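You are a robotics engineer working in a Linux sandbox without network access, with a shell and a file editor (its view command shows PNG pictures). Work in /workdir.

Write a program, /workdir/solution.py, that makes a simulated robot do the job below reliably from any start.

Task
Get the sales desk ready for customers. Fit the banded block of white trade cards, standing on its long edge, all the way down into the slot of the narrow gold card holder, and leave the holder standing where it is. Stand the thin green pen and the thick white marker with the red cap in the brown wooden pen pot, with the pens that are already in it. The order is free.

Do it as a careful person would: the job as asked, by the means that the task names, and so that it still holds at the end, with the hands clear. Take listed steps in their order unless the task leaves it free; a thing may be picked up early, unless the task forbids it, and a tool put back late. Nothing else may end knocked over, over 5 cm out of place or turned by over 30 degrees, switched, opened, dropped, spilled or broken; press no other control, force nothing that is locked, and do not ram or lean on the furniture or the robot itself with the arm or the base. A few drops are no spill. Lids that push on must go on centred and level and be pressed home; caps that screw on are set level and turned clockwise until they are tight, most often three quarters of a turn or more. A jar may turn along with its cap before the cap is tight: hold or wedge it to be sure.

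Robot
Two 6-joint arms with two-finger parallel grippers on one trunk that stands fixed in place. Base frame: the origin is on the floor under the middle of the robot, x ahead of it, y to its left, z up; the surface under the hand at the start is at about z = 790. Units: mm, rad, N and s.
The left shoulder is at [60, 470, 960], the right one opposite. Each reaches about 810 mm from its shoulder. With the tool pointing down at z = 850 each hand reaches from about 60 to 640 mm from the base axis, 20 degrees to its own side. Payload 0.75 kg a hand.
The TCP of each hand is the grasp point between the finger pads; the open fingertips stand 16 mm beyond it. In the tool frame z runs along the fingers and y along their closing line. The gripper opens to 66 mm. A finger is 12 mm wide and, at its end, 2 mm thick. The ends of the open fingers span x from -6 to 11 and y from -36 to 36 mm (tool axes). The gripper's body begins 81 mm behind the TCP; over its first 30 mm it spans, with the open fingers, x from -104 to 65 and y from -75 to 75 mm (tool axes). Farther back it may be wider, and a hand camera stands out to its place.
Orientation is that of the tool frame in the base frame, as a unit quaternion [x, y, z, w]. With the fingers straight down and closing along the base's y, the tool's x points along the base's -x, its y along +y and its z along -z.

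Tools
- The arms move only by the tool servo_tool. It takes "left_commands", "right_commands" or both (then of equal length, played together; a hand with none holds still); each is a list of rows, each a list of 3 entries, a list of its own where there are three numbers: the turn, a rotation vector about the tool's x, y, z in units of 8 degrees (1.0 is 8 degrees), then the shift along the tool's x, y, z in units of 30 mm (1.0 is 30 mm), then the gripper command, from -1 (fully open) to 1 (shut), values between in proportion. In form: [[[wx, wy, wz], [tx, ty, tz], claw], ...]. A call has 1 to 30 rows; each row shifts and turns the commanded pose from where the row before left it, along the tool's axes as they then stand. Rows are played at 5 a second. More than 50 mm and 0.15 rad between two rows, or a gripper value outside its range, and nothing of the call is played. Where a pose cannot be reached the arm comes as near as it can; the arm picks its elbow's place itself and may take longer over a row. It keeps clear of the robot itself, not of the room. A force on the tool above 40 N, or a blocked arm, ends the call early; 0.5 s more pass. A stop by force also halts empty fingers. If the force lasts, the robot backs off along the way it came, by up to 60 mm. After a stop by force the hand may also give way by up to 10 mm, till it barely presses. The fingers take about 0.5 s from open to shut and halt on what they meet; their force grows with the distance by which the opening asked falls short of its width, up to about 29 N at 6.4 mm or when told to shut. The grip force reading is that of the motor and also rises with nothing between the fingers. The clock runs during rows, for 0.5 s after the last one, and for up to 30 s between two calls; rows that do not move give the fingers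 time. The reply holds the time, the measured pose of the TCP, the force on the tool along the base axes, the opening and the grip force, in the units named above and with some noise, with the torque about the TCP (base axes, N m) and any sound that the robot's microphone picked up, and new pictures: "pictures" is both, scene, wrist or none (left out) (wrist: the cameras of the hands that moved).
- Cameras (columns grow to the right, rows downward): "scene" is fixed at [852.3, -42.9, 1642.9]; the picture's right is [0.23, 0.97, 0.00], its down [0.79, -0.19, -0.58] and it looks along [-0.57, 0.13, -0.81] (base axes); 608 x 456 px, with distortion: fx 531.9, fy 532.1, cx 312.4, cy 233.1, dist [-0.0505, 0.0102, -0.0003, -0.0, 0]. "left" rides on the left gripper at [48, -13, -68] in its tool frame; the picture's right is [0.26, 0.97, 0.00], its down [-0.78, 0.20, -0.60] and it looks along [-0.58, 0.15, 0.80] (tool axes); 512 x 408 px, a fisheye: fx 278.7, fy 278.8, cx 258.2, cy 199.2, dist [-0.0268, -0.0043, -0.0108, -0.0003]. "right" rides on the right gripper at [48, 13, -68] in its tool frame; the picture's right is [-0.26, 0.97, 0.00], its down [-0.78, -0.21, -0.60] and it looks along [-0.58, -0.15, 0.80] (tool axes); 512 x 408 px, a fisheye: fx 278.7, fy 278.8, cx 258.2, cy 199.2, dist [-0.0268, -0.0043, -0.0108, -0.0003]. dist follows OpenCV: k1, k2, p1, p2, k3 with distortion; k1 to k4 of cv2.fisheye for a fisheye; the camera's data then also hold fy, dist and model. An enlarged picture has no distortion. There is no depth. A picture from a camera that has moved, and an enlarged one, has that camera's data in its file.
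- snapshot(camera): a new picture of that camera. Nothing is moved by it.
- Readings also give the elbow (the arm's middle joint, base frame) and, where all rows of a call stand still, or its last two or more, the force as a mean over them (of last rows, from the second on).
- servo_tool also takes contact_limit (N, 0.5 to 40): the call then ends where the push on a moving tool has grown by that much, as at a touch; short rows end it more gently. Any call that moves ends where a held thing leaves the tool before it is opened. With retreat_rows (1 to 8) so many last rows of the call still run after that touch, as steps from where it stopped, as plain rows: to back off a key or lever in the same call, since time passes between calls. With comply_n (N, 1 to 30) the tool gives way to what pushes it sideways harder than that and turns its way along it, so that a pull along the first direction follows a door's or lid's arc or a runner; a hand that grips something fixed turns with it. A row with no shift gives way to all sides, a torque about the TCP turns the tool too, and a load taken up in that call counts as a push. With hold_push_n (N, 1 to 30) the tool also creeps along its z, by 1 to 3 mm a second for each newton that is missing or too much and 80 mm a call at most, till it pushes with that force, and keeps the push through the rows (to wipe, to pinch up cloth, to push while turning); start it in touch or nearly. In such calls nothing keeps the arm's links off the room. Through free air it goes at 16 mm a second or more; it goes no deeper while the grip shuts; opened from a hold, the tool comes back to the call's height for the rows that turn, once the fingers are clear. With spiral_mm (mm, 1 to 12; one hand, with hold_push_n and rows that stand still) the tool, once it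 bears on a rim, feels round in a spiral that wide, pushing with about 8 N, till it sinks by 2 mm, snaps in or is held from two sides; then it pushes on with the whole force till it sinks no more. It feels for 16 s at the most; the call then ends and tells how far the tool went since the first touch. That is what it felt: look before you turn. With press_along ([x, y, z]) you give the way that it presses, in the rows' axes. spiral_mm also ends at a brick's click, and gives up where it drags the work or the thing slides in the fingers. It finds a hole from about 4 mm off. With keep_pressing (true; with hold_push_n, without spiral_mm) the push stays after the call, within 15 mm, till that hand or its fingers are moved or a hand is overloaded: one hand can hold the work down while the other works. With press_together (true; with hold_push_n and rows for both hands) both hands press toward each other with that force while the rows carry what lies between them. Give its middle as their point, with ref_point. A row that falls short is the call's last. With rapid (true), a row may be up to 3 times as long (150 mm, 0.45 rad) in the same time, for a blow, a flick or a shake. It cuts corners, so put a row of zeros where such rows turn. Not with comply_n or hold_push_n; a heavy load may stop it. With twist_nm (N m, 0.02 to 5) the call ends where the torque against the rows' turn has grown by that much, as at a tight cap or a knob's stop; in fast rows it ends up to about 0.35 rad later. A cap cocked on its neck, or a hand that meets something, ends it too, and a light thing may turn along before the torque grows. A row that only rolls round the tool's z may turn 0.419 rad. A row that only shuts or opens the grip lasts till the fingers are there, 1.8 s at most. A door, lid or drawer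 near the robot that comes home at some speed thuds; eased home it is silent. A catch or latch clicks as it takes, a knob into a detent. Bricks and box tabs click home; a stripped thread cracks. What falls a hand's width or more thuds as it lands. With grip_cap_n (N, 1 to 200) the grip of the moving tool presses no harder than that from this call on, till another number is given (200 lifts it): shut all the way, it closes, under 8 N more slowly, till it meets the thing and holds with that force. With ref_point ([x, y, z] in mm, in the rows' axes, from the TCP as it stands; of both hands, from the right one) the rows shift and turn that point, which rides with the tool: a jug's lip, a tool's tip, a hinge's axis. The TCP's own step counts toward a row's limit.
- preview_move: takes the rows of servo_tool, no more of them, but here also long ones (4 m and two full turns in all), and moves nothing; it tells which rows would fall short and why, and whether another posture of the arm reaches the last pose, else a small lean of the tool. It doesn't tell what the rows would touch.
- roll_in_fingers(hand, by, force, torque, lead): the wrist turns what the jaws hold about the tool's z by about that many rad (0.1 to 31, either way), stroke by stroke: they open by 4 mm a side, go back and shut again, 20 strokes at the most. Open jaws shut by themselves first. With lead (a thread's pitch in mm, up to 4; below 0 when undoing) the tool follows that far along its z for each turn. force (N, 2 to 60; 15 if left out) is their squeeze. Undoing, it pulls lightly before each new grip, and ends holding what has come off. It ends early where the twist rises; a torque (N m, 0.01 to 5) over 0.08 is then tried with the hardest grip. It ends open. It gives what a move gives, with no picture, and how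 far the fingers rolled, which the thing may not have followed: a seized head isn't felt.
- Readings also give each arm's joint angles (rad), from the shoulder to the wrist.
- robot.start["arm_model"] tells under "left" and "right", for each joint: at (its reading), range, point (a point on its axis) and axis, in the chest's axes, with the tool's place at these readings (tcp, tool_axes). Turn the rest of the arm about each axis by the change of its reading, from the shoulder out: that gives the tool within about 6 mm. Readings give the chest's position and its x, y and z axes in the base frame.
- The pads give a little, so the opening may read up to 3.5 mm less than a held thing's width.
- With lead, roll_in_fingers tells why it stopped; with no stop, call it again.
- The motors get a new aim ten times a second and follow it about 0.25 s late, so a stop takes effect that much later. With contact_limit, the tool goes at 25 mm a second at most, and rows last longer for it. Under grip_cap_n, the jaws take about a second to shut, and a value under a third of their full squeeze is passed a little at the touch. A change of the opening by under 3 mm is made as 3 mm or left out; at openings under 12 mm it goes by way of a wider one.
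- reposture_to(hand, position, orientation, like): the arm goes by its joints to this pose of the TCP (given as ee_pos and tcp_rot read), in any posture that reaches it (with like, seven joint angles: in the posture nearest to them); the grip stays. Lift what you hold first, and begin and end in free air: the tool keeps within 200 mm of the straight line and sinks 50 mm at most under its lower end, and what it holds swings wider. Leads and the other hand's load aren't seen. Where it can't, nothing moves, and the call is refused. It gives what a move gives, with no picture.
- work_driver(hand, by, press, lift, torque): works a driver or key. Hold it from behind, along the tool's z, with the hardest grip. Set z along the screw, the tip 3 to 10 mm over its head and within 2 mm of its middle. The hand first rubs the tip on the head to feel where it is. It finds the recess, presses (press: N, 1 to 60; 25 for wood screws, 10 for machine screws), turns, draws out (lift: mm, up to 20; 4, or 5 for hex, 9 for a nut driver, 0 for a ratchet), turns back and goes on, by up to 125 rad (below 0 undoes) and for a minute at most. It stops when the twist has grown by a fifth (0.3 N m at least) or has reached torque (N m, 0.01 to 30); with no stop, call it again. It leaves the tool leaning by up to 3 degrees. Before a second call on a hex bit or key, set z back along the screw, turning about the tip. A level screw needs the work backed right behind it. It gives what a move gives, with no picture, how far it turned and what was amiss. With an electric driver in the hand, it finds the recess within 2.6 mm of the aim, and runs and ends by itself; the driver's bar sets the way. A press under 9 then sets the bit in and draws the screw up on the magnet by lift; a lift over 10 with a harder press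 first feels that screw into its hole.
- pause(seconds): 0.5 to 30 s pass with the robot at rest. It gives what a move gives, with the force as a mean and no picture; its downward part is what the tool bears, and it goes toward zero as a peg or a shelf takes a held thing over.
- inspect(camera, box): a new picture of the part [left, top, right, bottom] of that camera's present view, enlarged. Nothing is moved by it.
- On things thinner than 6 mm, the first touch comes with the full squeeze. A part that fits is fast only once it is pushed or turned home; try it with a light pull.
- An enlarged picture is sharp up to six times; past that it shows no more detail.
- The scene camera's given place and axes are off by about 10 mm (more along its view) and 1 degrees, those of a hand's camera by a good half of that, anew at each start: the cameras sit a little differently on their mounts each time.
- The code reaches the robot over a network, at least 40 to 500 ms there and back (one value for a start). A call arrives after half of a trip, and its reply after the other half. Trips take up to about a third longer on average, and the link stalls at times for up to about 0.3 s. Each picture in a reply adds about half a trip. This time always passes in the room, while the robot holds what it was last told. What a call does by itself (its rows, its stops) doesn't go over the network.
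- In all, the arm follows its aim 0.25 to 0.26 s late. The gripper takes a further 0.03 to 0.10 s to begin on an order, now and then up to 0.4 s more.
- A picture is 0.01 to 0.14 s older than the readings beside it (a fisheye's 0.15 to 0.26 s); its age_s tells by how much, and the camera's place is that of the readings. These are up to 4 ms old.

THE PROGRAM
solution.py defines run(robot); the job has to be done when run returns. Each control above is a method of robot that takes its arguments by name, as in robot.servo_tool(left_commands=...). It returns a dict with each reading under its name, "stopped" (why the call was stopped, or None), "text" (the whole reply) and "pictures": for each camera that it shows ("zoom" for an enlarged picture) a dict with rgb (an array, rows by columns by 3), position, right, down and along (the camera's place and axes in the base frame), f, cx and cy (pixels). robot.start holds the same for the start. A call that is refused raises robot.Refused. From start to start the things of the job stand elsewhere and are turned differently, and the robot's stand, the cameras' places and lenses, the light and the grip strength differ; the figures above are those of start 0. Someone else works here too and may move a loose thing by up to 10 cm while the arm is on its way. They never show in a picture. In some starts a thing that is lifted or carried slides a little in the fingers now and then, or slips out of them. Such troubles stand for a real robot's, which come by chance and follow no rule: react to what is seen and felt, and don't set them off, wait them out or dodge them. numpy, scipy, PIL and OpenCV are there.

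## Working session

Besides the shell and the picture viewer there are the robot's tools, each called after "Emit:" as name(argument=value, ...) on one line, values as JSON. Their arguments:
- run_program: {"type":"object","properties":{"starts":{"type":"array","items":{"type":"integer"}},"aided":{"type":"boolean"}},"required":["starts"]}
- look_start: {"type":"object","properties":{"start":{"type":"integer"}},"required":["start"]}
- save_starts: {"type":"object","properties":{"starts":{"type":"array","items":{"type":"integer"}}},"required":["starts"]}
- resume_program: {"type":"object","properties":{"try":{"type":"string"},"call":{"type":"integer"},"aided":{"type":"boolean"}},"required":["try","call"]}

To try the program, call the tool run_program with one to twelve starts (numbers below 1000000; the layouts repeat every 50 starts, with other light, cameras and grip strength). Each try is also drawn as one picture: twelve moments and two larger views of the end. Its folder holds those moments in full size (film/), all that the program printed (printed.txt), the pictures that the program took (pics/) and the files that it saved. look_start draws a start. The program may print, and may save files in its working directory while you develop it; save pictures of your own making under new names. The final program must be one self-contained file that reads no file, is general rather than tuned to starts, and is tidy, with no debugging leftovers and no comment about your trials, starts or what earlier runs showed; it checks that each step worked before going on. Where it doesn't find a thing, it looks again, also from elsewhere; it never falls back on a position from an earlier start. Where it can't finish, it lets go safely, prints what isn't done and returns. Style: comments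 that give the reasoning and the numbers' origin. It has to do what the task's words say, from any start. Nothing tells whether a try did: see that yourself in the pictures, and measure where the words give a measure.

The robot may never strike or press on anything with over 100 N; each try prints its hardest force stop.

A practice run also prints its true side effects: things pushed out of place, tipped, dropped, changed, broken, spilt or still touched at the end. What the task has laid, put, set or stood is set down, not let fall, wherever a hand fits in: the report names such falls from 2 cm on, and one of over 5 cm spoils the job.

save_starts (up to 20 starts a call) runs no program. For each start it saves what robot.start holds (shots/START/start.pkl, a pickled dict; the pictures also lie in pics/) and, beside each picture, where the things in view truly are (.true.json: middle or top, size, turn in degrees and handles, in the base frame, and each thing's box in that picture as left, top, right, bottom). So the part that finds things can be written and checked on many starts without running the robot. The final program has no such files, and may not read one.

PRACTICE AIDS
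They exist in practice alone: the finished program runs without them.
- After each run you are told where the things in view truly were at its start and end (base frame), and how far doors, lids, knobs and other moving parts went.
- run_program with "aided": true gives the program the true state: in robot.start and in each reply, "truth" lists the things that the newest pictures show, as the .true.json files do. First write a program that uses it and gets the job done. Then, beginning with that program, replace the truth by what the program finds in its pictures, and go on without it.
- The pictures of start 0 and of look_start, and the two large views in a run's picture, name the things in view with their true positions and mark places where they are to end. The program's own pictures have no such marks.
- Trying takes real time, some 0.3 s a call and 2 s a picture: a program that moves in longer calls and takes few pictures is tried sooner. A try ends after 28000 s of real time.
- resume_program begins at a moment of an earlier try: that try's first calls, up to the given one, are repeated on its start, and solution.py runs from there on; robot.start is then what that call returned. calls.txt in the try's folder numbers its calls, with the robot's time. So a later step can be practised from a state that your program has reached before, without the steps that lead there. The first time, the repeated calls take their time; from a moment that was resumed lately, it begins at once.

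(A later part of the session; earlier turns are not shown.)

```bash
cd /workdir; for d in runs/008_*; do echo "== $d $(tail -n1 $d/dev.txt)"; grep -h "PRINT\|STOPPED\|REFUSED\|Error" $d/dev.txt | cut -c1-170 | head -12; done
```

```text
== runs/008_start0 [481 1100s] END real 2927 cpu 143
[206] PRINT Setback: there is no room in the pot.
[238] PRINT Setback: the left hand is held up on its way down.
[364] PRINT Setback: there is no room in the pot.
[371] PRINT Setback: there is no room in the pot.
[379] PRINT Setback: there is no room in the pot.
[386] PRINT Setback: there is no room in the pot.
[450] PRINT Setback: the left hand is held up on its way down.
[481] PRINT The cards: in the holder.
[481] PRINT The marker: in the pot.
[481] PRINT The pen: NOT in the pot.
== runs/008_start1 [364 745s] END real 2261 cpu 180
[256] PRINT Setback: there is no room in the pot.
[364] PRINT The cards: in the holder.
[364] PRINT The marker: in the pot.
[364] PRINT The pen: in the pot.
== runs/008_start11 [510 1062s] END real 3000 cpu 176
[86] PRINT Setback: the right hand is held up on its way down.
[116] PRINT Setback: the cards keeps sliding.
[134] PRINT Setback: the right hand is held up on its way down.
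[145] PRINT Setback: the right hand is held up on its way down.
[165] PRINT Setback: the right hand is held up on its way down.
[178] PRINT Setback: the right hand is held up on its way down.
[199] PRINT Setback: there is no room in the pot.
[206] PRINT Setback: there is no room in the pot.
[263 548s] STOPPED servo_tool stopped in row 9 (left hand): the held thing left the tool; the commanded pose is now the measured one
[263] PRINT Setback: the left arm was stopped: stopped in row 9 (left hand): the held thing left the tool; the commanded pose is now the measured one.
== runs/008_start2 [24 45s] #11 cards/left True q 0.88/1.00 mv 3,0 sg 1.4 sh 0.97 n 227 res 1 f78 at [ 471. -187.  817.] yaw -48 err [-4.1  6.1  0. ]
== runs/008_start21 [427 1063s] END real 2850 cpu 346
[98] PRINT Setback: the cards is never where it was last seen.
[212] PRINT Setback: there is no room in the pot.
[219] PRINT Setback: there is no room in the pot.
[276] PRINT Setback: the left hand is held up on its way down.
[307] PRINT Setback: there is no place for the marker.
[308] PRINT Setback: there is no place for the marker.
[390] PRINT Setback: there is no room in the pot.
[398] PRINT Setback: there is no room in the pot.
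[405] PRINT Setback: no hand can bring the marker to the pot.
[412] PRINT Setback: no hand can bring the marker to the pot.
[413] PRINT Setback: no hand can bring the marker to the pot.
[414] PRINT Setback: no hand can bring the marker to the pot.
== runs/008_start26 [223 951s] END real 3013 cpu 874
[119] PRINT Setback: the cards is never where it was last seen.
[178] PRINT Setback: the left hand is held up on its way down.
== runs/008_start3 [292 551s] END real 1827 cpu 94
[106] PRINT Setback: there is no room in the pot.
[113] PRINT Setback: there is no room in the pot.
[120] PRINT Setback: there is no room in the pot.
[127] PRINT Setback: there is no room in the pot.
[292] PRINT The cards: in the holder.
[292] PRINT The marker: in the pot.
[292] PRINT The pen: in the pot.
== runs/008_start4 [27 50s] #13 cards/left True q 2.48/0.31 mv 3,0 sg 1.1 sh 0.98 n 124 res 0 f114 at [387. -39. 817.] yaw -117 err [-0.2  0.1  0.2]
== runs/008_start5 [13 23s] MONITOR [ 790. -235.] None
== runs/008_start6 [15 25s] #7 cards/left True q 0.93/0.71 mv 1,1 sg 1.9 sh 0.99 n 95 res 5 f78 at [421.  13. 817.] yaw -94 err [2.9 2.7 0.2]
== runs/008_start7 [10 22s] MONITOR [ 680. -205.] [16.9 -2.9]
== runs/008_start9 [24 44s] #11 holder/left True q 0.97/1.00 mv 4,1 sg 4.4 sh 0.89 n 351 res 3 f66 at [558. 166. 817.] yaw -22 err [ -8.2 -11.    0.2]
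```

```bash
cd /workdir
cat /sys/fs/cgroup/memory.events /sys/fs/cgroup/memory.max /sys/fs/cgroup/memory.peak 2>/dev/null; free -m; nproc; dmesg 2>/dev/null | tail -5; for s in 4 9 2; do tail -n3 runs/008_start$s/printed.txt 2>/dev/null; ls runs/008_start$s; done; du -sh runs
```

```text
               total        used        free      shared  buff/cache   available
Mem:            3984         308        3725          13         148        3675
Swap:              0           0           0
2
calls.txt
dev.txt
film
film.png
ov
pics
printed.txt
solution.py
calls.txt
dev.txt
film
film.png
ov
pics
printed.txt
solution.py
dev.txt
ov
pics
printed.txt
solution.py
1000M	runs
```

```bash
cd /workdir; grep -v "hidden\|^.*#[0-9]* " runs/008_start0/dev.txt | cut -c1-190 | head -70
```

```text
[11 22s] MONITOR [ 710. -190.] [-29.3   7.8]
[37 90s] MONITOR [ 700. -190.] [-21.    9.1]
[57 144s] MONITOR [ 710. -190.] [-12.1   6.9]
[57 144s] PREPARED 9-84 105-120 168-225 288-303 spots 74 
   left off [-1.  -0.4  0.2  2.3  1.9 -0.2] mount [ 37.7 -13.8 -65.5] 
   right off [ 0.7 -0.2  0.6 -0.4 -0.5 -1.4] mount [ 46.7  17.8 -69. ]
[57 144s] PLAN cards 9.5 l 1.0 p[389. -78. 845.] tilt20 hd-45 q[-6. 66. 16.] | HOME l 8.5 p[390.  86. 849.] tilt23 hd-28 q[-14.  45.  64.]
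[63 165s] grip left 44 -> 44.1
[68 175s] lowered left [-0.4  0.3  0.5] 0.2deg F [-4.7, 10.8, -4.2] misses 3.7 2.2 1.2 2.3 0.7
[70 178s] grip left 0 -> 18.9
[80 198s] lowered left [ 0.1 -0.4  0.2] 0.3deg F [1.4, -2.9, 5.4] misses 1.7 1.0 0.5
[87 209s] lowered left [-1.   1.2 -0.4] 0.6deg F [-3.0, 3.6, 5.4] misses 0.8 1.1 1.6
[89 212s] grip left 27 -> 27.1
[91 218s] LET GO cards [ 0.3 -4.8 33.5]
[99 226s] IS_HOME cards True [ 5.9 -1.2 36. ]
[99 226s] POTPENS 9-84 105-120 168-225 288-303 best place 99.0
[111 264s] POTPENS 18-42 63-84 105-120 168-225 288-303 best place 11.7
[111 264s] PLAN marker 31.6 r 0.0 p[ 340. -172.  806.] tilt0 hd-23 q[-0. 56. 69.] | relay r 31.6 p[398. -46. 806.] tilt0 hd75 q[ 0. 74. 66.]
[117 282s] grip right 41 -> 40.9
[120 288s] lowered right [-0.3  1.  -0.2] 0.3deg F [-0.2, 0.0, 11.3] misses 1.6 2.0 1.1 1.9 1.1
[122 291s] grip right 0 -> 15.5
[134 313s] lowered right [0.  1.  0.8] 0.3deg F [1.8, 2.7, 5.1] misses 2.7 5.2 0.9 2.3 1.8 1.6 1.3
[136 316s] grip right 41 -> 41.6
[138 321s] LET GO marker False
[138 321s] IS_HOME marker False [-155.2 -313.8    8.9]
[138 321s] POTPENS 18-42 63-84 105-120 168-225 288-303 best place 11.7
[147 348s] POTPENS 18-33 87-87 105-120 168-225 288-303 best place 11.7
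[147 348s] PLAN marker 24.5 l 2.1 p[387. -42. 803.] tilt45 hd-15 q[-54.  44. -92.] | HOME l 22.5 p[627. 246. 940.] tilt45 hd-20 q[-2. 51.  3.]
[153 364s] grip left 41 -> 40.9
[159 376s] lowered left [ 0.9 -0.6  0.7] 0.6deg F [7.1, -18.2, -8.2] misses 0.7 2.0 3.1 2.0 2.5 0.8 3.6 1.3
[161 379s] grip left 0 -> 15.5
[175 408s] lowered left [-0.3  0.8 -1.6] 0.1deg F [3.2, -0.9, 7.5] misses 0.3 2.3 1.9 1.0 0.7 1.8
[185 426s] lowered left [ 0.6 -0.2  0.1] 0.1deg F [3.1, -1.6, 6.6] misses 1.0 2.1 0.9 0.9 0.9 0.6
[187 429s] grip left 24 -> 24.6
[189 434s] LET GO marker [26.7 -9.5 83.7]
[198 442s] IS_HOME marker True [26.7 -9.5 83.7]
[198 442s] POTPENS 0-87 108-120 150-150 165-357 best place 99.0
[206 472s] POTPENS 0-87 108-120 150-150 165-357 best place 99.0
[206] PRINT Setback: there is no room in the pot.
[207 476s] POTPENS 0-87 108-120 150-150 165-357 best place 99.0
[213 497s] POTPENS 0-33 87-90 108-120 150-150 165-357 best place 7.6
[213 497s] PLAN pen 39.8 l 0.9 p[493. 137. 808.] tilt15 hd9 q[-13.  59.  57.] | relay l 38.9 p[450.   0. 808.] tilt15 hd-15 q[-10.  69.  41.]
[217 514s] grip left 34 -> 34.0
[221 521s] lowered left [0.5 1.3 0.6] 0.2deg F [3.1, -3.4, 8.5] misses 4.0 3.0 1.5 3.7 0.7 1.5
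[224 526s] grip left 0 -> 8.8
[238] PRINT Setback: the left hand is held up on its way down.
[240 560s] POTPENS 0-33 87-90 108-120 150-150 165-357 best place 7.6
[240 560s] ONWARD False l 39.0 p[454.  -1. 810.] tilt15 hd-15 q[-10.  69.  41.]
[253 584s] lowered left [ 0.3  0.  -0.8] 0.3deg F [3.1, -4.4, 5.1] misses 0.6 1.2 3.5 3.3 2.7 4.7 0.5 2.7 2.3 5.5 0.7 4.3 2.0 1.3 2.0 2.9 2.8 0.6 0.8
[255 587s] grip left 34 -> 33.8
[257 592s] LET GO pen False
[257 592s] IS_HOME pen False [-155.7 -253.     4.5]
[257 592s] POTPENS 0-33 87-90 108-120 150-150 165-357 best place 7.6
[257 592s] POTPENS 0-33 87-90 108-120 150-150 165-357 best place 7.6
[257 592s] PLAN pen 40.1 l 1.2 p[450.   0. 808.] tilt15 hd-15 q[-10.  69.  41.] | relay l 38.9 p[450.   0. 808.] tilt15 hd-15 q[-10.  69.  41.]
[261 602s] grip left 34 -> 33.8
[264 608s] lowered left [-0.7  0.5  0.5] 0.2deg F [2.0, -3.9, 3.9] misses 1.8 1.3 0.8 1.5 1.0
[266 611s] grip left 0 -> 8.8
[277 630s] lowered left [-0.7 -0.   1. ] 0.5deg F [-8.8, 11.7, 4.6] misses 1.0 0.5 4.9 4.1 4.0 1.3 1.2
[279 633s] grip left 34 -> 33.8
[281 639s] LET GO pen False
[281 639s] IS_HOME pen False [-158.2 -252.7    4.5]
[281 639s] POTPENS 0-33 87-90 108-120 150-150 165-357 best place 7.6
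[281 639s] POTPENS 0-33 87-90 108-120 150-150 165-357 best place 7.6
[281 639s] PLAN pen 40.0 l 1.1 p[447.   0. 808.] tilt15 hd-15 q[-10.  68.  41.] | relay l 38.9 p[450.   0. 808.] tilt15 hd-15 q[-10.  69.  41.]
[285 649s] grip left 34 -> 33.8
[290 658s] lowered left [1.5 0.3 1.1] 0.4deg F [-1.9, 2.9, 4.1] misses 3.6 3.6 3.1 4.0 0.7 1.7 1.9
[294 665s] grip left 0 -> 8.8
[305 684s] lowered left [-0.2  0.3  0.2] 0.2deg F [-0.6, 0.9, 5.3] misses 1.9 1.0 1.8 1.4 1.2 5.1 8.4 3.5 0.4
[307 687s] grip left 34 -> 33.8
```

```bash
cd /workdir; wc -l src/*.py; cat src/10_geometry.py src/20_shapes.py
```

```text
   209 src/10_geometry.py
   150 src/20_shapes.py
   230 src/30_vision.py
   102 src/40_survey.py
   223 src/50_rig.py
   315 src/60_planner.py
   218 src/70_scout.py
   363 src/80_job.py
   100 src/dev_tail.py
    29 src/x_ident.py
  1939 total
"""Get the sales desk ready: cards into their holder, pen and marker into the pen pot.

The things are found by colour templates and then measured by fitting their edges. All measurements
go into one least-squares survey, which also yields the errors of the joint readings and of the camera
mounts, so that hands and things are known in one frame to a millimetre or two. Each thing is then
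picked, measured again in the fingers, set down and checked. What one grasp can't bring to its place is
first put down where a better grasp, of either hand, can take it.

Units are mm and rad. A pose is a 4 x 4 matrix, in the base frame unless its name says otherwise.
"""
import itertools
from collections import namedtuple
from contextlib import suppress

import cv2
import numpy as np
from scipy.linalg import block_diag
from scipy.ndimage import binary_fill_holes
from scipy.spatial import ConvexHull

DEG = np.pi / 180
DESK = 790.0  # height of the desk top, from the robot's description
SIDES = ("left", "right")
OTHER = {"left": "right", "right": "left"}


class Setback(Exception):
    """A step didn't work. The thing it concerns is looked for again and the step is planned anew."""


# ---------------------------------------------------------------------------------------------------
# Poses. Most helpers also take stacks of them.
# ---------------------------------------------------------------------------------------------------

def shift(x=0.0, y=0.0, z=0.0):
    pose = np.zeros((*np.broadcast(x, y, z).shape, 4, 4)) + np.eye(4)
    pose[..., 0, 3], pose[..., 1, 3], pose[..., 2, 3] = x, y, z
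    return pose


def turn(axis, angle):
    """The pose that turns about the x, y or z axis."""
    i, j = {"x": (1, 2), "y": (2, 0), "z": (0, 1)}[axis]
    pose = np.zeros((*np.shape(angle), 4, 4)) + np.eye(4)
    pose[..., i, i] = pose[..., j, j] = np.cos(angle)
    pose[..., j, i] = np.sin(angle)
    pose[..., i, j] = -pose[..., j, i]
    return pose


def twist(vector):
    """The pose made of a rotation vector and a shift."""
    pose = shift(*vector[3:])
    pose[:3, :3] = cv2.Rodrigues(np.asarray(vector[:3], float))[0]
    return pose


def untwist(pose):
    return np.r_[cv2.Rodrigues(np.ascontiguousarray(pose[:3, :3]))[0].ravel(), pose[:3, 3]]


def adjoint(pose):
    """Maps a small twist in the pose's own frame to the same motion in the base frame."""
    x, y, z = pose[:3, 3]
    result = np.zeros((6, 6))
    result[:3, :3] = result[3:, 3:] = pose[:3, :3]
    result[3:, :3] = np.array([[0, -z, y], [z, 0, -x], [-y, x, 0]]) @ pose[:3, :3]
    return result


def inverse(pose):
    result = pose.copy()
    result[..., :3, :3] = np.swapaxes(pose[..., :3, :3], -1, -2)
    result[..., :3, 3] = -(result[..., :3, :3] @ pose[..., :3, 3:])[..., 0]
    return result


def apply(pose, points):
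    points = np.asarray(points)
    origin = pose[..., :3, 3] if points.ndim == 1 else pose[..., None, :3, 3]
    return points @ np.swapaxes(pose[..., :3, :3], -1, -2) + origin


def planar(x, y, yaw):
    return shift(x, y) @ turn("z", yaw)


def apart(a, b):
    """Distance and angle between two poses."""
    step = untwist(inverse(a) @ b)
    return np.linalg.norm(step[3:]), np.linalg.norm(step[:3])


def line(a, b, step):
    """Poses from a (left out) to b, at most `step` mm and a matching angle apart."""
    whole = untwist(inverse(a) @ b)
    count = int(max(np.linalg.norm(whole[3:]), 250 * np.linalg.norm(whole[:3])) / step) + 1
    return np.array([a @ twist(whole * (k + 1) / count) for k in range(count)])


def unit(vectors):
    return vectors / (np.linalg.norm(vectors, axis=-1, keepdims=True) + 1e-12)


def wrap(angle):
    return (angle + np.pi) % (2 * np.pi) - np.pi


def ramp(value, zero, one):
    return np.clip((value - zero) / (one - zero), 0, 1)


def from_quaternion(quaternion, position):
    v, w = np.array(quaternion[:3], float), quaternion[3]
    return twist(np.r_[unit(v) * 2 * np.arctan2(np.linalg.norm(v), w), position])


def to_quaternion(pose):
    vector = untwist(pose)[:3]
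    half = np.linalg.norm(vector) / 2
    return [*(unit(vector) * np.sin(half)).tolist(), float(np.cos(half))]


def grid(*axes):
    return np.stack(np.meshgrid(*axes, indexing="ij"), -1).reshape(-1, len(axes)).astype(float)


def around(half_width, step):
    count = int(half_width / step + 1e-9)
    return np.arange(-count, count + 1) * step


def circle(step):
    return np.arange(0, 360, step) * DEG


class Chain:
    """Kinematics of one arm: base turn, shoulder, elbow, then a roll-pitch-roll wrist."""

    REAL = [0, 1, 3, 4, 5, 6]  # the third of the seven readings is a joint that doesn't move

    def __init__(self, side, start):
        model = start["arm_model"][side]
        points = np.array(model["point"])
        self.sign = np.sign(model["axis"][0][2])  # the arms are mirror images
        self.shoulder = points[1] + start["chest position"]
        upper = points[3] - points[1]
        self.upper = np.linalg.norm(upper)
        self.bend = np.arctan2(np.hypot(*upper[:2]), upper[2]) - model["at"][1]
        self.fore = np.linalg.norm(points[5] - points[3])
        self.hand = np.linalg.norm(model["tcp"] - points[5])
        self.low, self.high = np.array(model["range"])[self.REAL].T

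    def frames(self, joints):
        """Poses of the six joints and of the tool."""
        q = np.moveaxis(joints, -1, 0)
        base = shift(*self.shoulder) @ turn("z", self.sign * q[0])
        shoulder = base @ turn("y", q[1] + self.bend)
        elbow = shoulder @ shift(z=self.upper) @ turn("y", q[2] - self.bend)
        fore = elbow @ turn("z", self.sign * q[3])
        wrist = fore @ shift(z=self.fore) @ turn("y", q[4])
        roll = wrist @ turn("z", self.sign * q[5])
        return base, shoulder, elbow, fore, wrist, roll, roll @ shift(z=self.hand)

    def tool(self, joints):
        return self.frames(joints)[-1]

    def screws(self, frames):
        """One column per joint: the twist of the hand for a unit turn of that joint."""
        return np.array([adjoint(frame)[:, 1] if joint in (1, 2, 4) else adjoint(frame)[:, 2] * self.sign
                         for joint, frame in enumerate(frames[:6])]).T

    def solve(self, poses):
        """The two elbow-up postures for each tool pose, and how awkward each is (inf where it can't be had)."""
        wrist = poses[..., :3, 3] - poses[..., :3, 2] * self.hand - self.shoulder
        reach = np.linalg.norm(wrist, axis=-1)
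        heading = np.arctan2(wrist[..., 1], wrist[..., 0])
        slope = np.arctan2(np.hypot(wrist[..., 0], wrist[..., 1]), wrist[..., 2])
        excess = self.upper ** 2 - self.fore ** 2
        upper = slope - np.arccos(np.clip((reach ** 2 + excess) / (2 * self.upper * reach), -1, 1))
        fore = slope + np.arccos(np.clip((reach ** 2 - excess) / (2 * self.fore * reach), -1, 1))
        m = turn("y", -fore) @ turn("z", -heading) @ poses
        postures = np.stack([np.stack([self.sign * heading, upper - self.bend, fore - upper + self.bend,
                                       self.sign * np.arctan2(flip * m[..., 1, 2], flip * m[..., 0, 2]),
                                       flip * np.arccos(np.clip(m[..., 2, 2], -1, 1)),
                                       self.sign * np.arctan2(flip * m[..., 2, 1], -flip * m[..., 2, 0])], -1)
                             for flip in (1, -1)], -2)
        # A stretched elbow, a straight wrist and a joint near its stop leave no room for corrections.
        spare = (self.upper + self.fore - reach)[..., None]
        room = np.minimum(postures - self.low, self.high - postures).min(-1)
        cost = 3 * ramp(spare, 35, 4) ** 2 + 3 * ramp(room, 0.35, 0.05) ** 2
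        cost += 5 * ramp(abs(postures[..., 4]), 0.5, 0.15) ** 2 + 0.35 * abs(postures[..., 3])
        return postures, np.where((spare > 2) & (room > 0.03), cost, np.inf)

    def nearest(self, pose, joints):
        postures, _ = self.solve(pose)
        return postures[abs(postures - joints).sum(1).argmin()]

    def loads(self, joints):
        """Rough gravity torque (N m) on each joint, from three lumps of under a kilogram each."""
        frames = self.frames(joints)
        screws, torques = self.screws(frames), np.zeros(6)
        for last, mass, point in ((1, 0.8, [0, 0, 0.7 * self.upper]), (2, 0.9, [0, 0, 0.5 * self.fore]),
                                  (5, 0.9, [-15, 0, 0.45 * self.hand])):
            x, y, _ = apply(frames[last], point)
            torques[:last + 1] -= 9.81e-3 * mass * (screws[5] + screws[0] * y - screws[1] * x)[:last + 1]
        return torques


# ---------------------------------------------------------------------------------------------------
# Shapes. The sizes were measured on enlarged pictures of the things.
# ---------------------------------------------------------------------------------------------------

PAINTS = ("gold", "band", "white", "red", "green", "blue", "brown", "dark", "any", "desk")
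PAINT = {name: index for index, name in enumerate(PAINTS)}
MISS = PAINT["desk"]  # a ray that misses a shape is expected to see the desk


def box(x, y, z):
    return grid(x, y, z)


def rod(axis, start, end, radius, end_radius=None, sides=12):
    """Corners of a cylinder or cone along the x or z axis."""
    angles = (np.arange(sides) + 0.5) * 2 * np.pi / sides
    ring = np.c_[np.cos(angles), np.sin(angles)] * 2 / (1 + np.cos(np.pi / sides))
    ends = ((start, radius), (end, end_radius or radius))
    corners = np.vstack([np.c_[ring * r, np.full(sides, at)] for at, r in ends])
    return corners if axis == "z" else corners[:, [2, 0, 1]]


def finger(side, gap, length):
    """Corners of the last `length` mm of a finger, which tapers to a 10 x 1.4 mm tip 16 mm past the TCP."""
    corners = [(x, side * (gap / 2 + y), 16 - d) for d in (0, length)
               for x in (-2 - 0.32 * d, 8 + 0.21 * d) for y in (0.3 + 0.076 * d, 1.7 + 0.4 * d)]
    return np.array(corners)


class Solid:
    """A union of painted convex parts that can be ray-cast."""

    def __init__(self, parts):
        self.parts, self.paints = parts, np.array([PAINT[paint] for _, paint in parts])
        self.hulls = [ConvexHull(corners) for corners, _ in parts]
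        self.planes = [np.unique(hull.equations.round(5), axis=0) for hull in self.hulls]

    def cast(self, eye, points):
        """Rays from `eye` through `points`: depth of the first hit (1 = at the point), its paint and normal."""
        ways = points - eye
        depth, paint = np.full(len(ways), np.inf), np.full(len(ways), MISS)
        normal = np.zeros_like(ways)
        for planes, part_paint in zip(self.planes, self.paints):
            closing = ways @ planes[:, :3].T
            closing[closing == 0] = 1e-12
            crossing = -(planes[:, :3] @ eye + planes[:, 3]) / closing
            entries = np.where(closing < 0, crossing, -np.inf)
            entry = entries.max(1)
            hit = (entry > 0) & (entry < np.where(closing > 0, crossing, np.inf).min(1)) & (entry < depth)
            depth[hit], paint[hit] = entry[hit], part_paint
            normal[hit] = planes[entries[hit].argmax(1), :3]
        return depth, paint, normal


class Shape(Solid):
    """A solid that can be looked for: it has colour templates and sample points on its edges."""

    def __init__(self, parts, key, halo, spacing=3.0, round_about=None):
        super().__init__(parts)
        self.key, self.round_about = PAINT[key], round_about  # the axis (0 to 2) that a round thing turns about
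        self.corners = np.vstack([corners for corners, _ in parts])
        self.low, self.high = self.corners.min(0), self.corners.max(0)
        self.middle = (self.low + self.high) / 2
        self.radius = np.linalg.norm(self.corners - self.middle, axis=1).max()
        edges = [edge for hull in self.hulls for edge in self._edge_samples(hull, spacing)]
        self.edge_points, self.edge_ways, self.edge_faces = (np.array(column) for column in zip(*edges))

        # Template rays aim at points spread through each part and a halo around it.
        random = np.random.default_rng(0)
        spans = [(corners.min(0) - halo, corners.max(0) + halo) for corners, _ in parts]
        shares = np.array([np.prod(np.sort(high - low)[1:]) ** 0.7 for low, high in spans])
        counts = (shares / shares.sum() * 520).astype(int)
        self.targets = np.vstack([random.uniform(*span, (count, 3)) for span, count in zip(spans, counts)])
        self.target_paints = np.repeat(self.paints, counts)
        self.templates = {}

    @staticmethod
    def _edge_samples(hull, spacing):
        samples = []
        for face, neighbours in enumerate(hull.neighbors):
            for corner, other in enumerate(neighbours):
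                normals = hull.equations[[face, other], :3]
                if face < other and normals[0] @ normals[1] < 0.999:
                    a, b = hull.points[np.delete(hull.simplices[face], corner)]
                    count = max(1, int(np.linalg.norm(b - a) / spacing))
                    samples += [(a + (b - a) * (k + 0.5) / count, unit(b - a), normals) for k in range(count)]
        return samples

    def template(self, eye):
        """Points, colour-map layers and weights that score how well a picture shows the shape from `eye`."""
        distance = np.linalg.norm(eye - self.middle)
        key = (*np.round((eye - self.middle) / distance * 9).astype(int), round(np.log(distance) * 5))
        if key not in self.templates:
            depth, paint, _ = self.cast(eye, self.targets)
            hit = paint != MISS
            points = eye + (self.targets - eye) * np.where(hit, depth, 1)[:, None]
            counts = np.bincount(paint, minlength=len(PAINTS))
            counts[[MISS, PAINT["any"]]] = 0
            # Each paint counts by the root of its area, so that a narrow band or cap still has a say.
            weights = np.where(counts > 0, np.maximum(counts, 4) ** -0.5, 0)[paint]
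            weights /= max(weights.sum(), 1e-9)
            weights[~hit] = 1 / max((~hit).sum(), 1)
            self.templates[key] = points, np.where(hit, paint, self.target_paints + len(PAINTS)), weights
        return self.templates[key]

    def edges(self, eye):
        """Edge samples that show from `eye`: points, directions, sideways steps, paints on either side."""
        sight = self.edge_points - eye
        facing = np.einsum("nkj,nj->nk", self.edge_faces, sight)
        sharp = (self.edge_faces[:, 0] * self.edge_faces[:, 1]).sum(1) < 0.6
        keep = (facing.prod(1) < 0) | (sharp & (facing.min(1) < 0))
        points, ways, sight = self.edge_points[keep], self.edge_ways[keep], sight[keep]
        distance = np.linalg.norm(sight, axis=1)
        across = unit(np.cross(ways, sight))
        (depth_a, paint_a, normal_a), (depth_b, paint_b, normal_b) = (
            self.cast(eye, points + across * step) for step in (-0.4, 0.4))
        uncovered = (self.cast(eye, points)[0] - 1) * distance > -0.2
        step = abs(np.minimum(depth_a, 9) - np.minimum(depth_b, 9)) * distance > 5
        real = (paint_a != paint_b) | step | ((normal_a * normal_b).sum(1) < 0.6)
        keep = uncovered & real & (np.minimum(paint_a, paint_b) < PAINT["any"])
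        return points[keep], ways[keep], across[keep], np.c_[paint_a, paint_b][keep]


# The holder is an open box with a taller plate on its +y wall. Origin: the middle of its underside.
HOLDER_FLOOR, HOLDER_RIM, HOLDER_TOP = 3.0, 30.0, 54.5
HOLDER_PARTS = [box((-52.5, 52.5), (-20, -17.8), (0, HOLDER_RIM)), box((-52.5, 52.5), (17.8, 20), (0, HOLDER_RIM)),
                box((-52.5, -50.3), (-20, 20), (0, HOLDER_RIM)), box((50.3, 52.5), (-20, 20), (0, HOLDER_RIM)),
                box((-52, 52), (17.4, 20), (HOLDER_RIM, HOLDER_TOP)), box((-52.5, 52.5), (-20, 20), (0, HOLDER_FLOOR))]
# The pot's origin is the middle of its underside, too.
POT_FLOOR, POT_RIM, POT_INSIDE, POT_OUTSIDE = 6.0, 115.0, 40.0, 48.0
# The cards and the two pens have their origin in their middle and their length along x.
SHAPES = {
    "holder": Shape([(part, "gold") for part in HOLDER_PARTS], "gold", 6),
    "pot": Shape([(rod("z", 0, POT_RIM, 45.7, sides=24), "brown"), (rod("z", 0, 10, POT_OUTSIDE, sides=24), "brown"),
                  (rod("z", POT_RIM - 1, POT_RIM + 0.05, POT_INSIDE, sides=24), "any")], "brown", 7, 5, 2),
    "cards": Shape([(box((-45, 45), (-10, 10), (-27, 27)), "white"),
                    (box((-45.3, 45.3), (-10.3, 10.3), (-15.5, -7.5)), "band")], "white", 6),
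    "pen": Shape([(rod("x", -71, -62, 1.8), "any"), (rod("x", -62, -59, 3.5, 5), "green"),
                  (rod("x", -59, 19.5, 5), "green"), (rod("x", 19.5, 53, 4.7), "dark"),
                  (rod("x", 53, 71, 3.7, 0.5), "any")], "green", 5, 3, 0),
    "marker": Shape([(rod("x", -67.5, -59, 8.5), "red"), (rod("x", -59, 19.5, 8.5), "white"),
                     (rod("x", 19.5, 22, 8.7), "any"), (rod("x", 22, 63, 9), "red"),
                     (rod("x", 63, 67.5, 9, 7), "red")], "red", 6, 3, 0),
}
# The monitor's origin is under its middle; its screen faces -x.
MONITOR = Shape([(box((-18, 18), (-275, 275), (65, 410)), "dark"), (box((-80, 80), (-110, 110), (0, 35)), "dark")],
                "dark", 30, 20)
FINGERS = Shape([(finger(side, 66, 40), "dark") for side in (-1, 1)], "dark", 4, 1.0)
```

```bash
cd /workdir; cat src/30_vision.py
```

```text
# ---------------------------------------------------------------------------------------------------
# Pictures
# ---------------------------------------------------------------------------------------------------

# A shape's pose in a camera, with the share and the number of its edge samples that agree with it.
Fit = namedtuple("Fit", "pose bias information share count")


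def sample(image, pixels):
    pixels = pixels.astype(np.float32)
    return cv2.remap(image, pixels[..., 0], pixels[..., 1], cv2.INTER_LINEAR, borderMode=cv2.BORDER_REPLICATE)


class View:
    """One picture with its lens and with the stances that the arms had when it was taken."""

    def __init__(self, source, picture, stances):
        self.source, self.lens, self.stances = source, picture, stances
        self.rgb = picture["rgb"].astype(np.float32)
        self.size = np.array(self.rgb.shape[1::-1])
        self.colours = self.layers = self.contrast = None

    def pixels(self, points):
        """Project points given in the camera's frame, by OpenCV's lens models."""
        lens, model = self.lens, self.lens.get("model")
        x, y, z = np.moveaxis(points, -1, 0)
        if model == "fisheye":
            radius = np.hypot(x, y) + 1e-9
            angle = np.minimum(np.arctan2(radius, z), 1.45)
            scale = angle * np.polyval([*lens["dist"][::-1], 1], angle ** 2) / radius
        else:
            scale = 1 / np.maximum(z, 1e-3)
            if model == "radial":
                square = np.minimum((x * x + y * y) * scale ** 2, 1.5)
                scale = scale * np.polyval([lens["dist"][4], lens["dist"][1], lens["dist"][0], 1], square)
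        return np.stack([lens["f"] * x * scale + lens["cx"], lens.get("fy", lens["f"]) * y * scale + lens["cy"]], -1)

    def shows(self, pixels, border=0):
        return ((pixels >= border) & (pixels <= self.size - 1 - border)).all(-1)

    def desk_colour(self, camera, known):
        """The desk's colour in this picture. With `known` from this camera, only similar pixels count."""
        spots = grid(np.arange(300, 700, 5), np.arange(-450, 350, 5), [DESK])
        pixels = self.pixels(apply(inverse(camera), spots))
        pixels = pixels[self.shows(pixels)].astype(int)
        values = self.rgb[pixels[:, 1], pixels[:, 0]]
        values = values[(values.min(1) > 80) & (values.min(1) > 0.72 * values.max(1))]
        if known is not None:
            ratio = np.log(values / known)
            values = values[(abs(ratio[:, 0] - ratio[:, 1]) < 0.04) & (abs(ratio[:, 1] - ratio[:, 2]) < 0.05)]
        if len(values) >= 30:
            return np.median(values, axis=0)
        return known if known is not None else np.array([175.0, 190.0, 185.0])  # pale grey-green glass

    def classify(self, desk):
        """Rate each pixel for each paint. Colours are taken relative to the desk, which cancels the light."""
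        logs = np.log((cv2.GaussianBlur(self.rgb, (0, 0), 0.7) + 10) / (desk + 10).astype(np.float32))
        light, warm, yellow = logs.max(2), logs[..., 0] - logs[..., 1], logs[..., 1] - logs[..., 2]
        bright, grey = ramp(light, -0.65, -0.45), ramp(abs(yellow), 0.16, 0.10)
        # White paper is 7 to 10 % redder than the greenish desk, less so where the picture burns out.
        redder = np.clip(np.log((min(desk[1] * 1.25, 255) + 10) / (min(desk[0] * 1.25, 255) + 10)), 0.04, 0.09)
        paper = ramp(warm, 0.3 * redder, 0.7 * redder)
        ochre = ramp(warm, 0.0, 0.08) * ramp(warm, 1.15, 0.95)
        maps = {
            "gold": ochre * ramp(yellow, 0.25, 0.5) * ramp(light, -1.7, -1.3),
            "band": ochre * ramp(warm, 0.1, 0.2) * ramp(yellow, 0.1, 0.3) * ramp(light, -1.3, -0.9),
            "white": bright * ramp(yellow, 0.16, 0.10) * paper * ramp(warm, 0.28, 0.2),
            "red": ramp(warm, 0.45, 0.8) * ramp(yellow / np.maximum(warm, 0.1), 0.5, 0.3) * ramp(light, -1.6, -1.2),
            "green": ramp(warm, -0.12, -0.3) * ramp(yellow, 0.05, 0.2),
            "blue": ramp(yellow, -0.15, -0.35) * ramp(warm, 0.05, -0.1),
            "brown": ramp(warm, 0.14, 0.28) * ramp(yellow, -0.05, 0.05) * ramp(light, -0.3, -0.55)
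            * ramp(yellow, 1.0, 0.75),
            "dark": ramp(light, -0.75, -1.1) * ramp(abs(warm - 0.05), 0.4, 0.25) * ramp(abs(yellow), 0.4, 0.25),
            "any": np.zeros_like(light),
            "desk": bright * grey * (1 - paper) * ramp(warm, -0.14, -0.08),
        }
        # The pot's flanks are so dark that they have hardly any colour.
        maps["brown"] = np.maximum(maps["brown"], 0.55 * ramp(light, -0.6, -0.9) * ramp(warm, -0.2, -0.1)
                                   * ramp(yellow, -0.35, -0.25))
        self.colours = np.stack([maps[name] for name in PAINTS]).astype(np.float32)
        # Inside a template the right paint counts for it and bare desk against it. Anything else may be
        # in front of the thing and counts little. In the halo, the thing's paint counts against it.
        inside = np.maximum(self.colours, 0)
        inside[PAINT["white"]] = np.maximum(maps["white"], 0.7 * maps["blue"])  # the cards' print is blue
        inside = inside - (1 - inside) * (0.15 + 0.85 * maps["desk"])
        self.layers = np.pad(np.concatenate([inside, -self.colours]), ((0, 0), (1, 1), (1, 1)))
        red, green, blue = np.moveaxis(self.rgb * (180 / desk).astype(np.float32), 2, 0)
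        self.contrast = np.dstack([(red + green + blue) / 3, 2 * (red - green), green - blue])

    def match(self, shape, plane, rest, spots, yaw):
        """Template scores (1 = perfect) of a shape at `spots` of a plane, whose pose in the camera is given."""
        pose = plane @ planar(*spots.mean(0), yaw) @ rest
        points, layers, weights = shape.template(inverse(pose)[:3, 3])
        moves = (spots - spots.mean(0)) @ plane[:3, :2].T
        pixels = self.pixels(apply(pose, points).astype(np.float32) + moves[:, None].astype(np.float32))
        pixels = np.clip(pixels + 1.5, 0, self.size + 1).astype(int)
        return self.layers[layers, pixels[..., 1], pixels[..., 0]] @ weights

    def search(self, shape, plane, rest, spots, yaws, step, count=3):
        """The best few distinct (score, x, y, yaw) of a shape on a plane, polished to about a millimetre."""
        distance = np.linalg.norm(apply(plane, [*spots.mean(0), 0]))
        tiles = np.floor(spots / max(15, 0.09 * distance))
        found = []
        for tile in np.unique(tiles, axis=0):
            group = spots[(tiles == tile).all(1)]
            for yaw in yaws:
                scores = self.match(shape, plane, rest, group, yaw)
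                found.append((scores.max(), *group[scores.argmax()], yaw))
        seeds = []
        for seed in sorted(found, reverse=True)[:150]:
            if len(seeds) < count and all(np.hypot(seed[1] - s[1], seed[2] - s[2]) > 25
                                          or abs(wrap(seed[3] - s[3])) > 40 * DEG for s in seeds):
                seeds.append(seed)
        polished = []
        for best in seeds:
            for scale in (1, 0.6, 0.35, 0.2):
                group = grid(around(2, 1), around(2, 1)) * step * scale * 0.6 + best[1:3]
                tries = []
                for yaw in best[3] + (around(2, 1) * 4 * DEG * scale if len(yaws) > 1 else np.zeros(1)):
                    scores = self.match(shape, plane, rest, group, yaw)
                    tries.append((scores.max(), *group[scores.argmax()], yaw))
                best = max(tries)
            polished.append(best)
        return sorted(polished, reverse=True)

    def likely(self, shape, plane, rest, spots):
        """Those spots near which the picture has some of the shape's main colour."""
        middles = apply(plane, np.c_[spots, np.zeros(len(spots))] + apply(rest, shape.middle) * [0, 0, 1])
        pixels = self.pixels(middles)
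        away = cv2.distanceTransform(1 - cv2.erode((self.colours[shape.key] > 0.6).astype(np.uint8),
                                                   np.ones((2, 2), np.uint8)), cv2.DIST_L2, 3)
        near = np.clip(pixels, 0, self.size - 1)
        gap = away[near[:, 1].astype(int), near[:, 0].astype(int)] + np.linalg.norm(pixels - near, axis=1)
        return spots[gap * np.linalg.norm(middles, axis=1) / self.lens["f"] < 0.42 * shape.radius]

    def find_edges(self, shape, pose, window, hidden):
        """Look for each model edge within `window` mm: by paint while that is wide, by contrast at the end."""
        points, ways, across, paints = shape.edges(inverse(pose)[:3, 3])
        seen = apply(pose, points)
        pixels = self.pixels(seen)
        keep = self.shows(pixels, 4) & (seen[:, 2] > 30)
        if hidden is not None:
            keep &= ~hidden(seen)
        if keep.sum() < 12:
            return None
        points, ways, across, paints, seen, pixels = (a[keep] for a in (points, ways, across, paints, seen, pixels))
        along = unit(self.pixels(apply(pose, points + 0.2 * ways)) - pixels)
        sideways = self.pixels(apply(pose, points + 0.2 * across)) - pixels
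        normal = along[:, ::-1] * [1, -1]
        scale = (sideways * normal).sum(1) / 0.2  # pixels per mm
        normal, scale = normal * np.sign(scale)[:, None], np.maximum(abs(scale), 0.05)
        pitch = np.maximum(window * scale, 2.0) / 12
        offsets = np.arange(-12, 13) * pitch[:, None]
        line = pixels[:, None] + offsets[..., None] * normal[:, None]

        def paint_at(side, distance):
            spots = line + (2 * side - 1) * distance[:, None, None] * normal[:, None]
            values = np.zeros(offsets.shape, np.float32)
            for paint in np.unique(paints):
                rows = paints == paint
                layer = sample(self.colours[paint], spots)
                values += layer * (rows[:, side].astype(np.float32) - (rows[:, 1 - side] & ~rows[:, side]))[:, None]
            return values

        near = np.maximum(1.5 * pitch, 2.0)
        before, after = paint_at(0, near), paint_at(1, near)
        own = np.where(paints == MISS, 0, 1)
        backed = np.maximum(before * own[:, :1], after * own[:, 1:])
        outline = paints[:, :1] != paints[:, 1:]
        if window > 1.3:
            strength = (before + after) * (backed > 0.3) * outline
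            enough = 0.5
        else:
            steps = sum(sample(self.contrast, line + (k * along + normal)[:, None])
                        - sample(self.contrast, line + (k * along - normal)[:, None]) for k in (-2, -1, 0, 1, 2))
            # An outline has its paint on one side only, a crease on both: that keeps close edges apart.
            fitting = np.where(outline, ramp(before + after, 0.1, 0.8), ramp(before + after, 1.2, 1.8))
            strength = np.linalg.norm(steps, axis=2) / 5 * (0.05 + 0.95 * fitting)
            strength *= backed.max(1, keepdims=True) > 0.3
            enough = 6
        best = (strength * np.exp(-0.5 * (np.arange(-12, 13) / 12) ** 2)).argmax(1)
        rows = np.arange(len(best))
        top = strength[rows, best]
        # The edge lies in the middle of the hill around the best response.
        hill = np.maximum(strength - 0.7 * top[:, None], 0) * (abs(np.arange(25) - best[:, None]) <= 4)
        offset = (hill * offsets).sum(1) / (hill.sum(1) + 1e-9)
        good = (top > enough) & (best > 0) & (best < 24)
        # Faint creases, and samples with no trace of the thing or of the desk (they lie behind something),
        # aren't held against the fit.
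        due = outline[:, 0] & (paints != PAINT["any"]).all(1)
        due &= np.maximum(backed.max(1), sample(self.colours[MISS], line).min(1)) > 0.3
        return (points[good], (pixels + offset[:, None] * normal)[good], normal[good], scale[good]), (due | good).sum()

    def fit(self, shape, pose, spread, hidden=None, first=5.0):
        """Fit a shape's pose in the camera to its edges, from a guess that is good to `spread` (six sigmas).

        `hidden` tells which points in the camera's frame the robot covers. `first` is the widest window.
        """
        guess, prior = pose, np.diag(np.asarray(spread, float) ** -2)
        windows = [w for w in (14, 10, 7, 5, 3.5, 2.5, 1.7) if w <= first] + [1.2, 1.0, 0.9]
        for window in windows:
            result = self.find_edges(shape, pose, window, hidden)
            if result is None or len(result[0][0]) < 10:
                if window > 1.3 and result is not None:
                    continue
                return None
            (points, pixels, normals, scale), expected = result
            sigma = np.maximum(0.25 * window, 0.5 / scale)
            for _ in range(3):
                seen = apply(pose, points)
                at = self.pixels(seen)
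                misses = ((at - pixels) * normals).sum(1) / scale
                slopes = np.stack([((self.pixels(seen + 0.05 * pose[:3, k]) - at) * normals).sum(1)
                                   for k in range(3)], 1) / (0.05 * scale[:, None])
                jacobian = np.c_[np.cross(points, slopes), slopes]
                # Neighbouring samples err alike: all of them together count as about 40 measurements.
                weights = min(1, 40 / len(points)) / (sigma ** 2 + misses ** 2)
                information = jacobian.T @ (jacobian * weights[:, None])
                pull = jacobian.T @ (weights * misses) + prior @ untwist(inverse(guess) @ pose)
                pose = pose @ twist(-np.linalg.solve(information + prior, pull))
        agreeing = (abs(misses) < np.maximum(0.5, 1.0 / scale)).sum()
        # The survey has its own prior, so the pull of this one is taken out of the result again.
        bias = np.linalg.solve(information + 0.05 * prior, -prior @ untwist(inverse(guess) @ pose))
        if shape.round_about is not None:
            information[shape.round_about] = information[:, shape.round_about] = 0
        return Fit(pose, bias, information, agreeing / expected, agreeing)
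```

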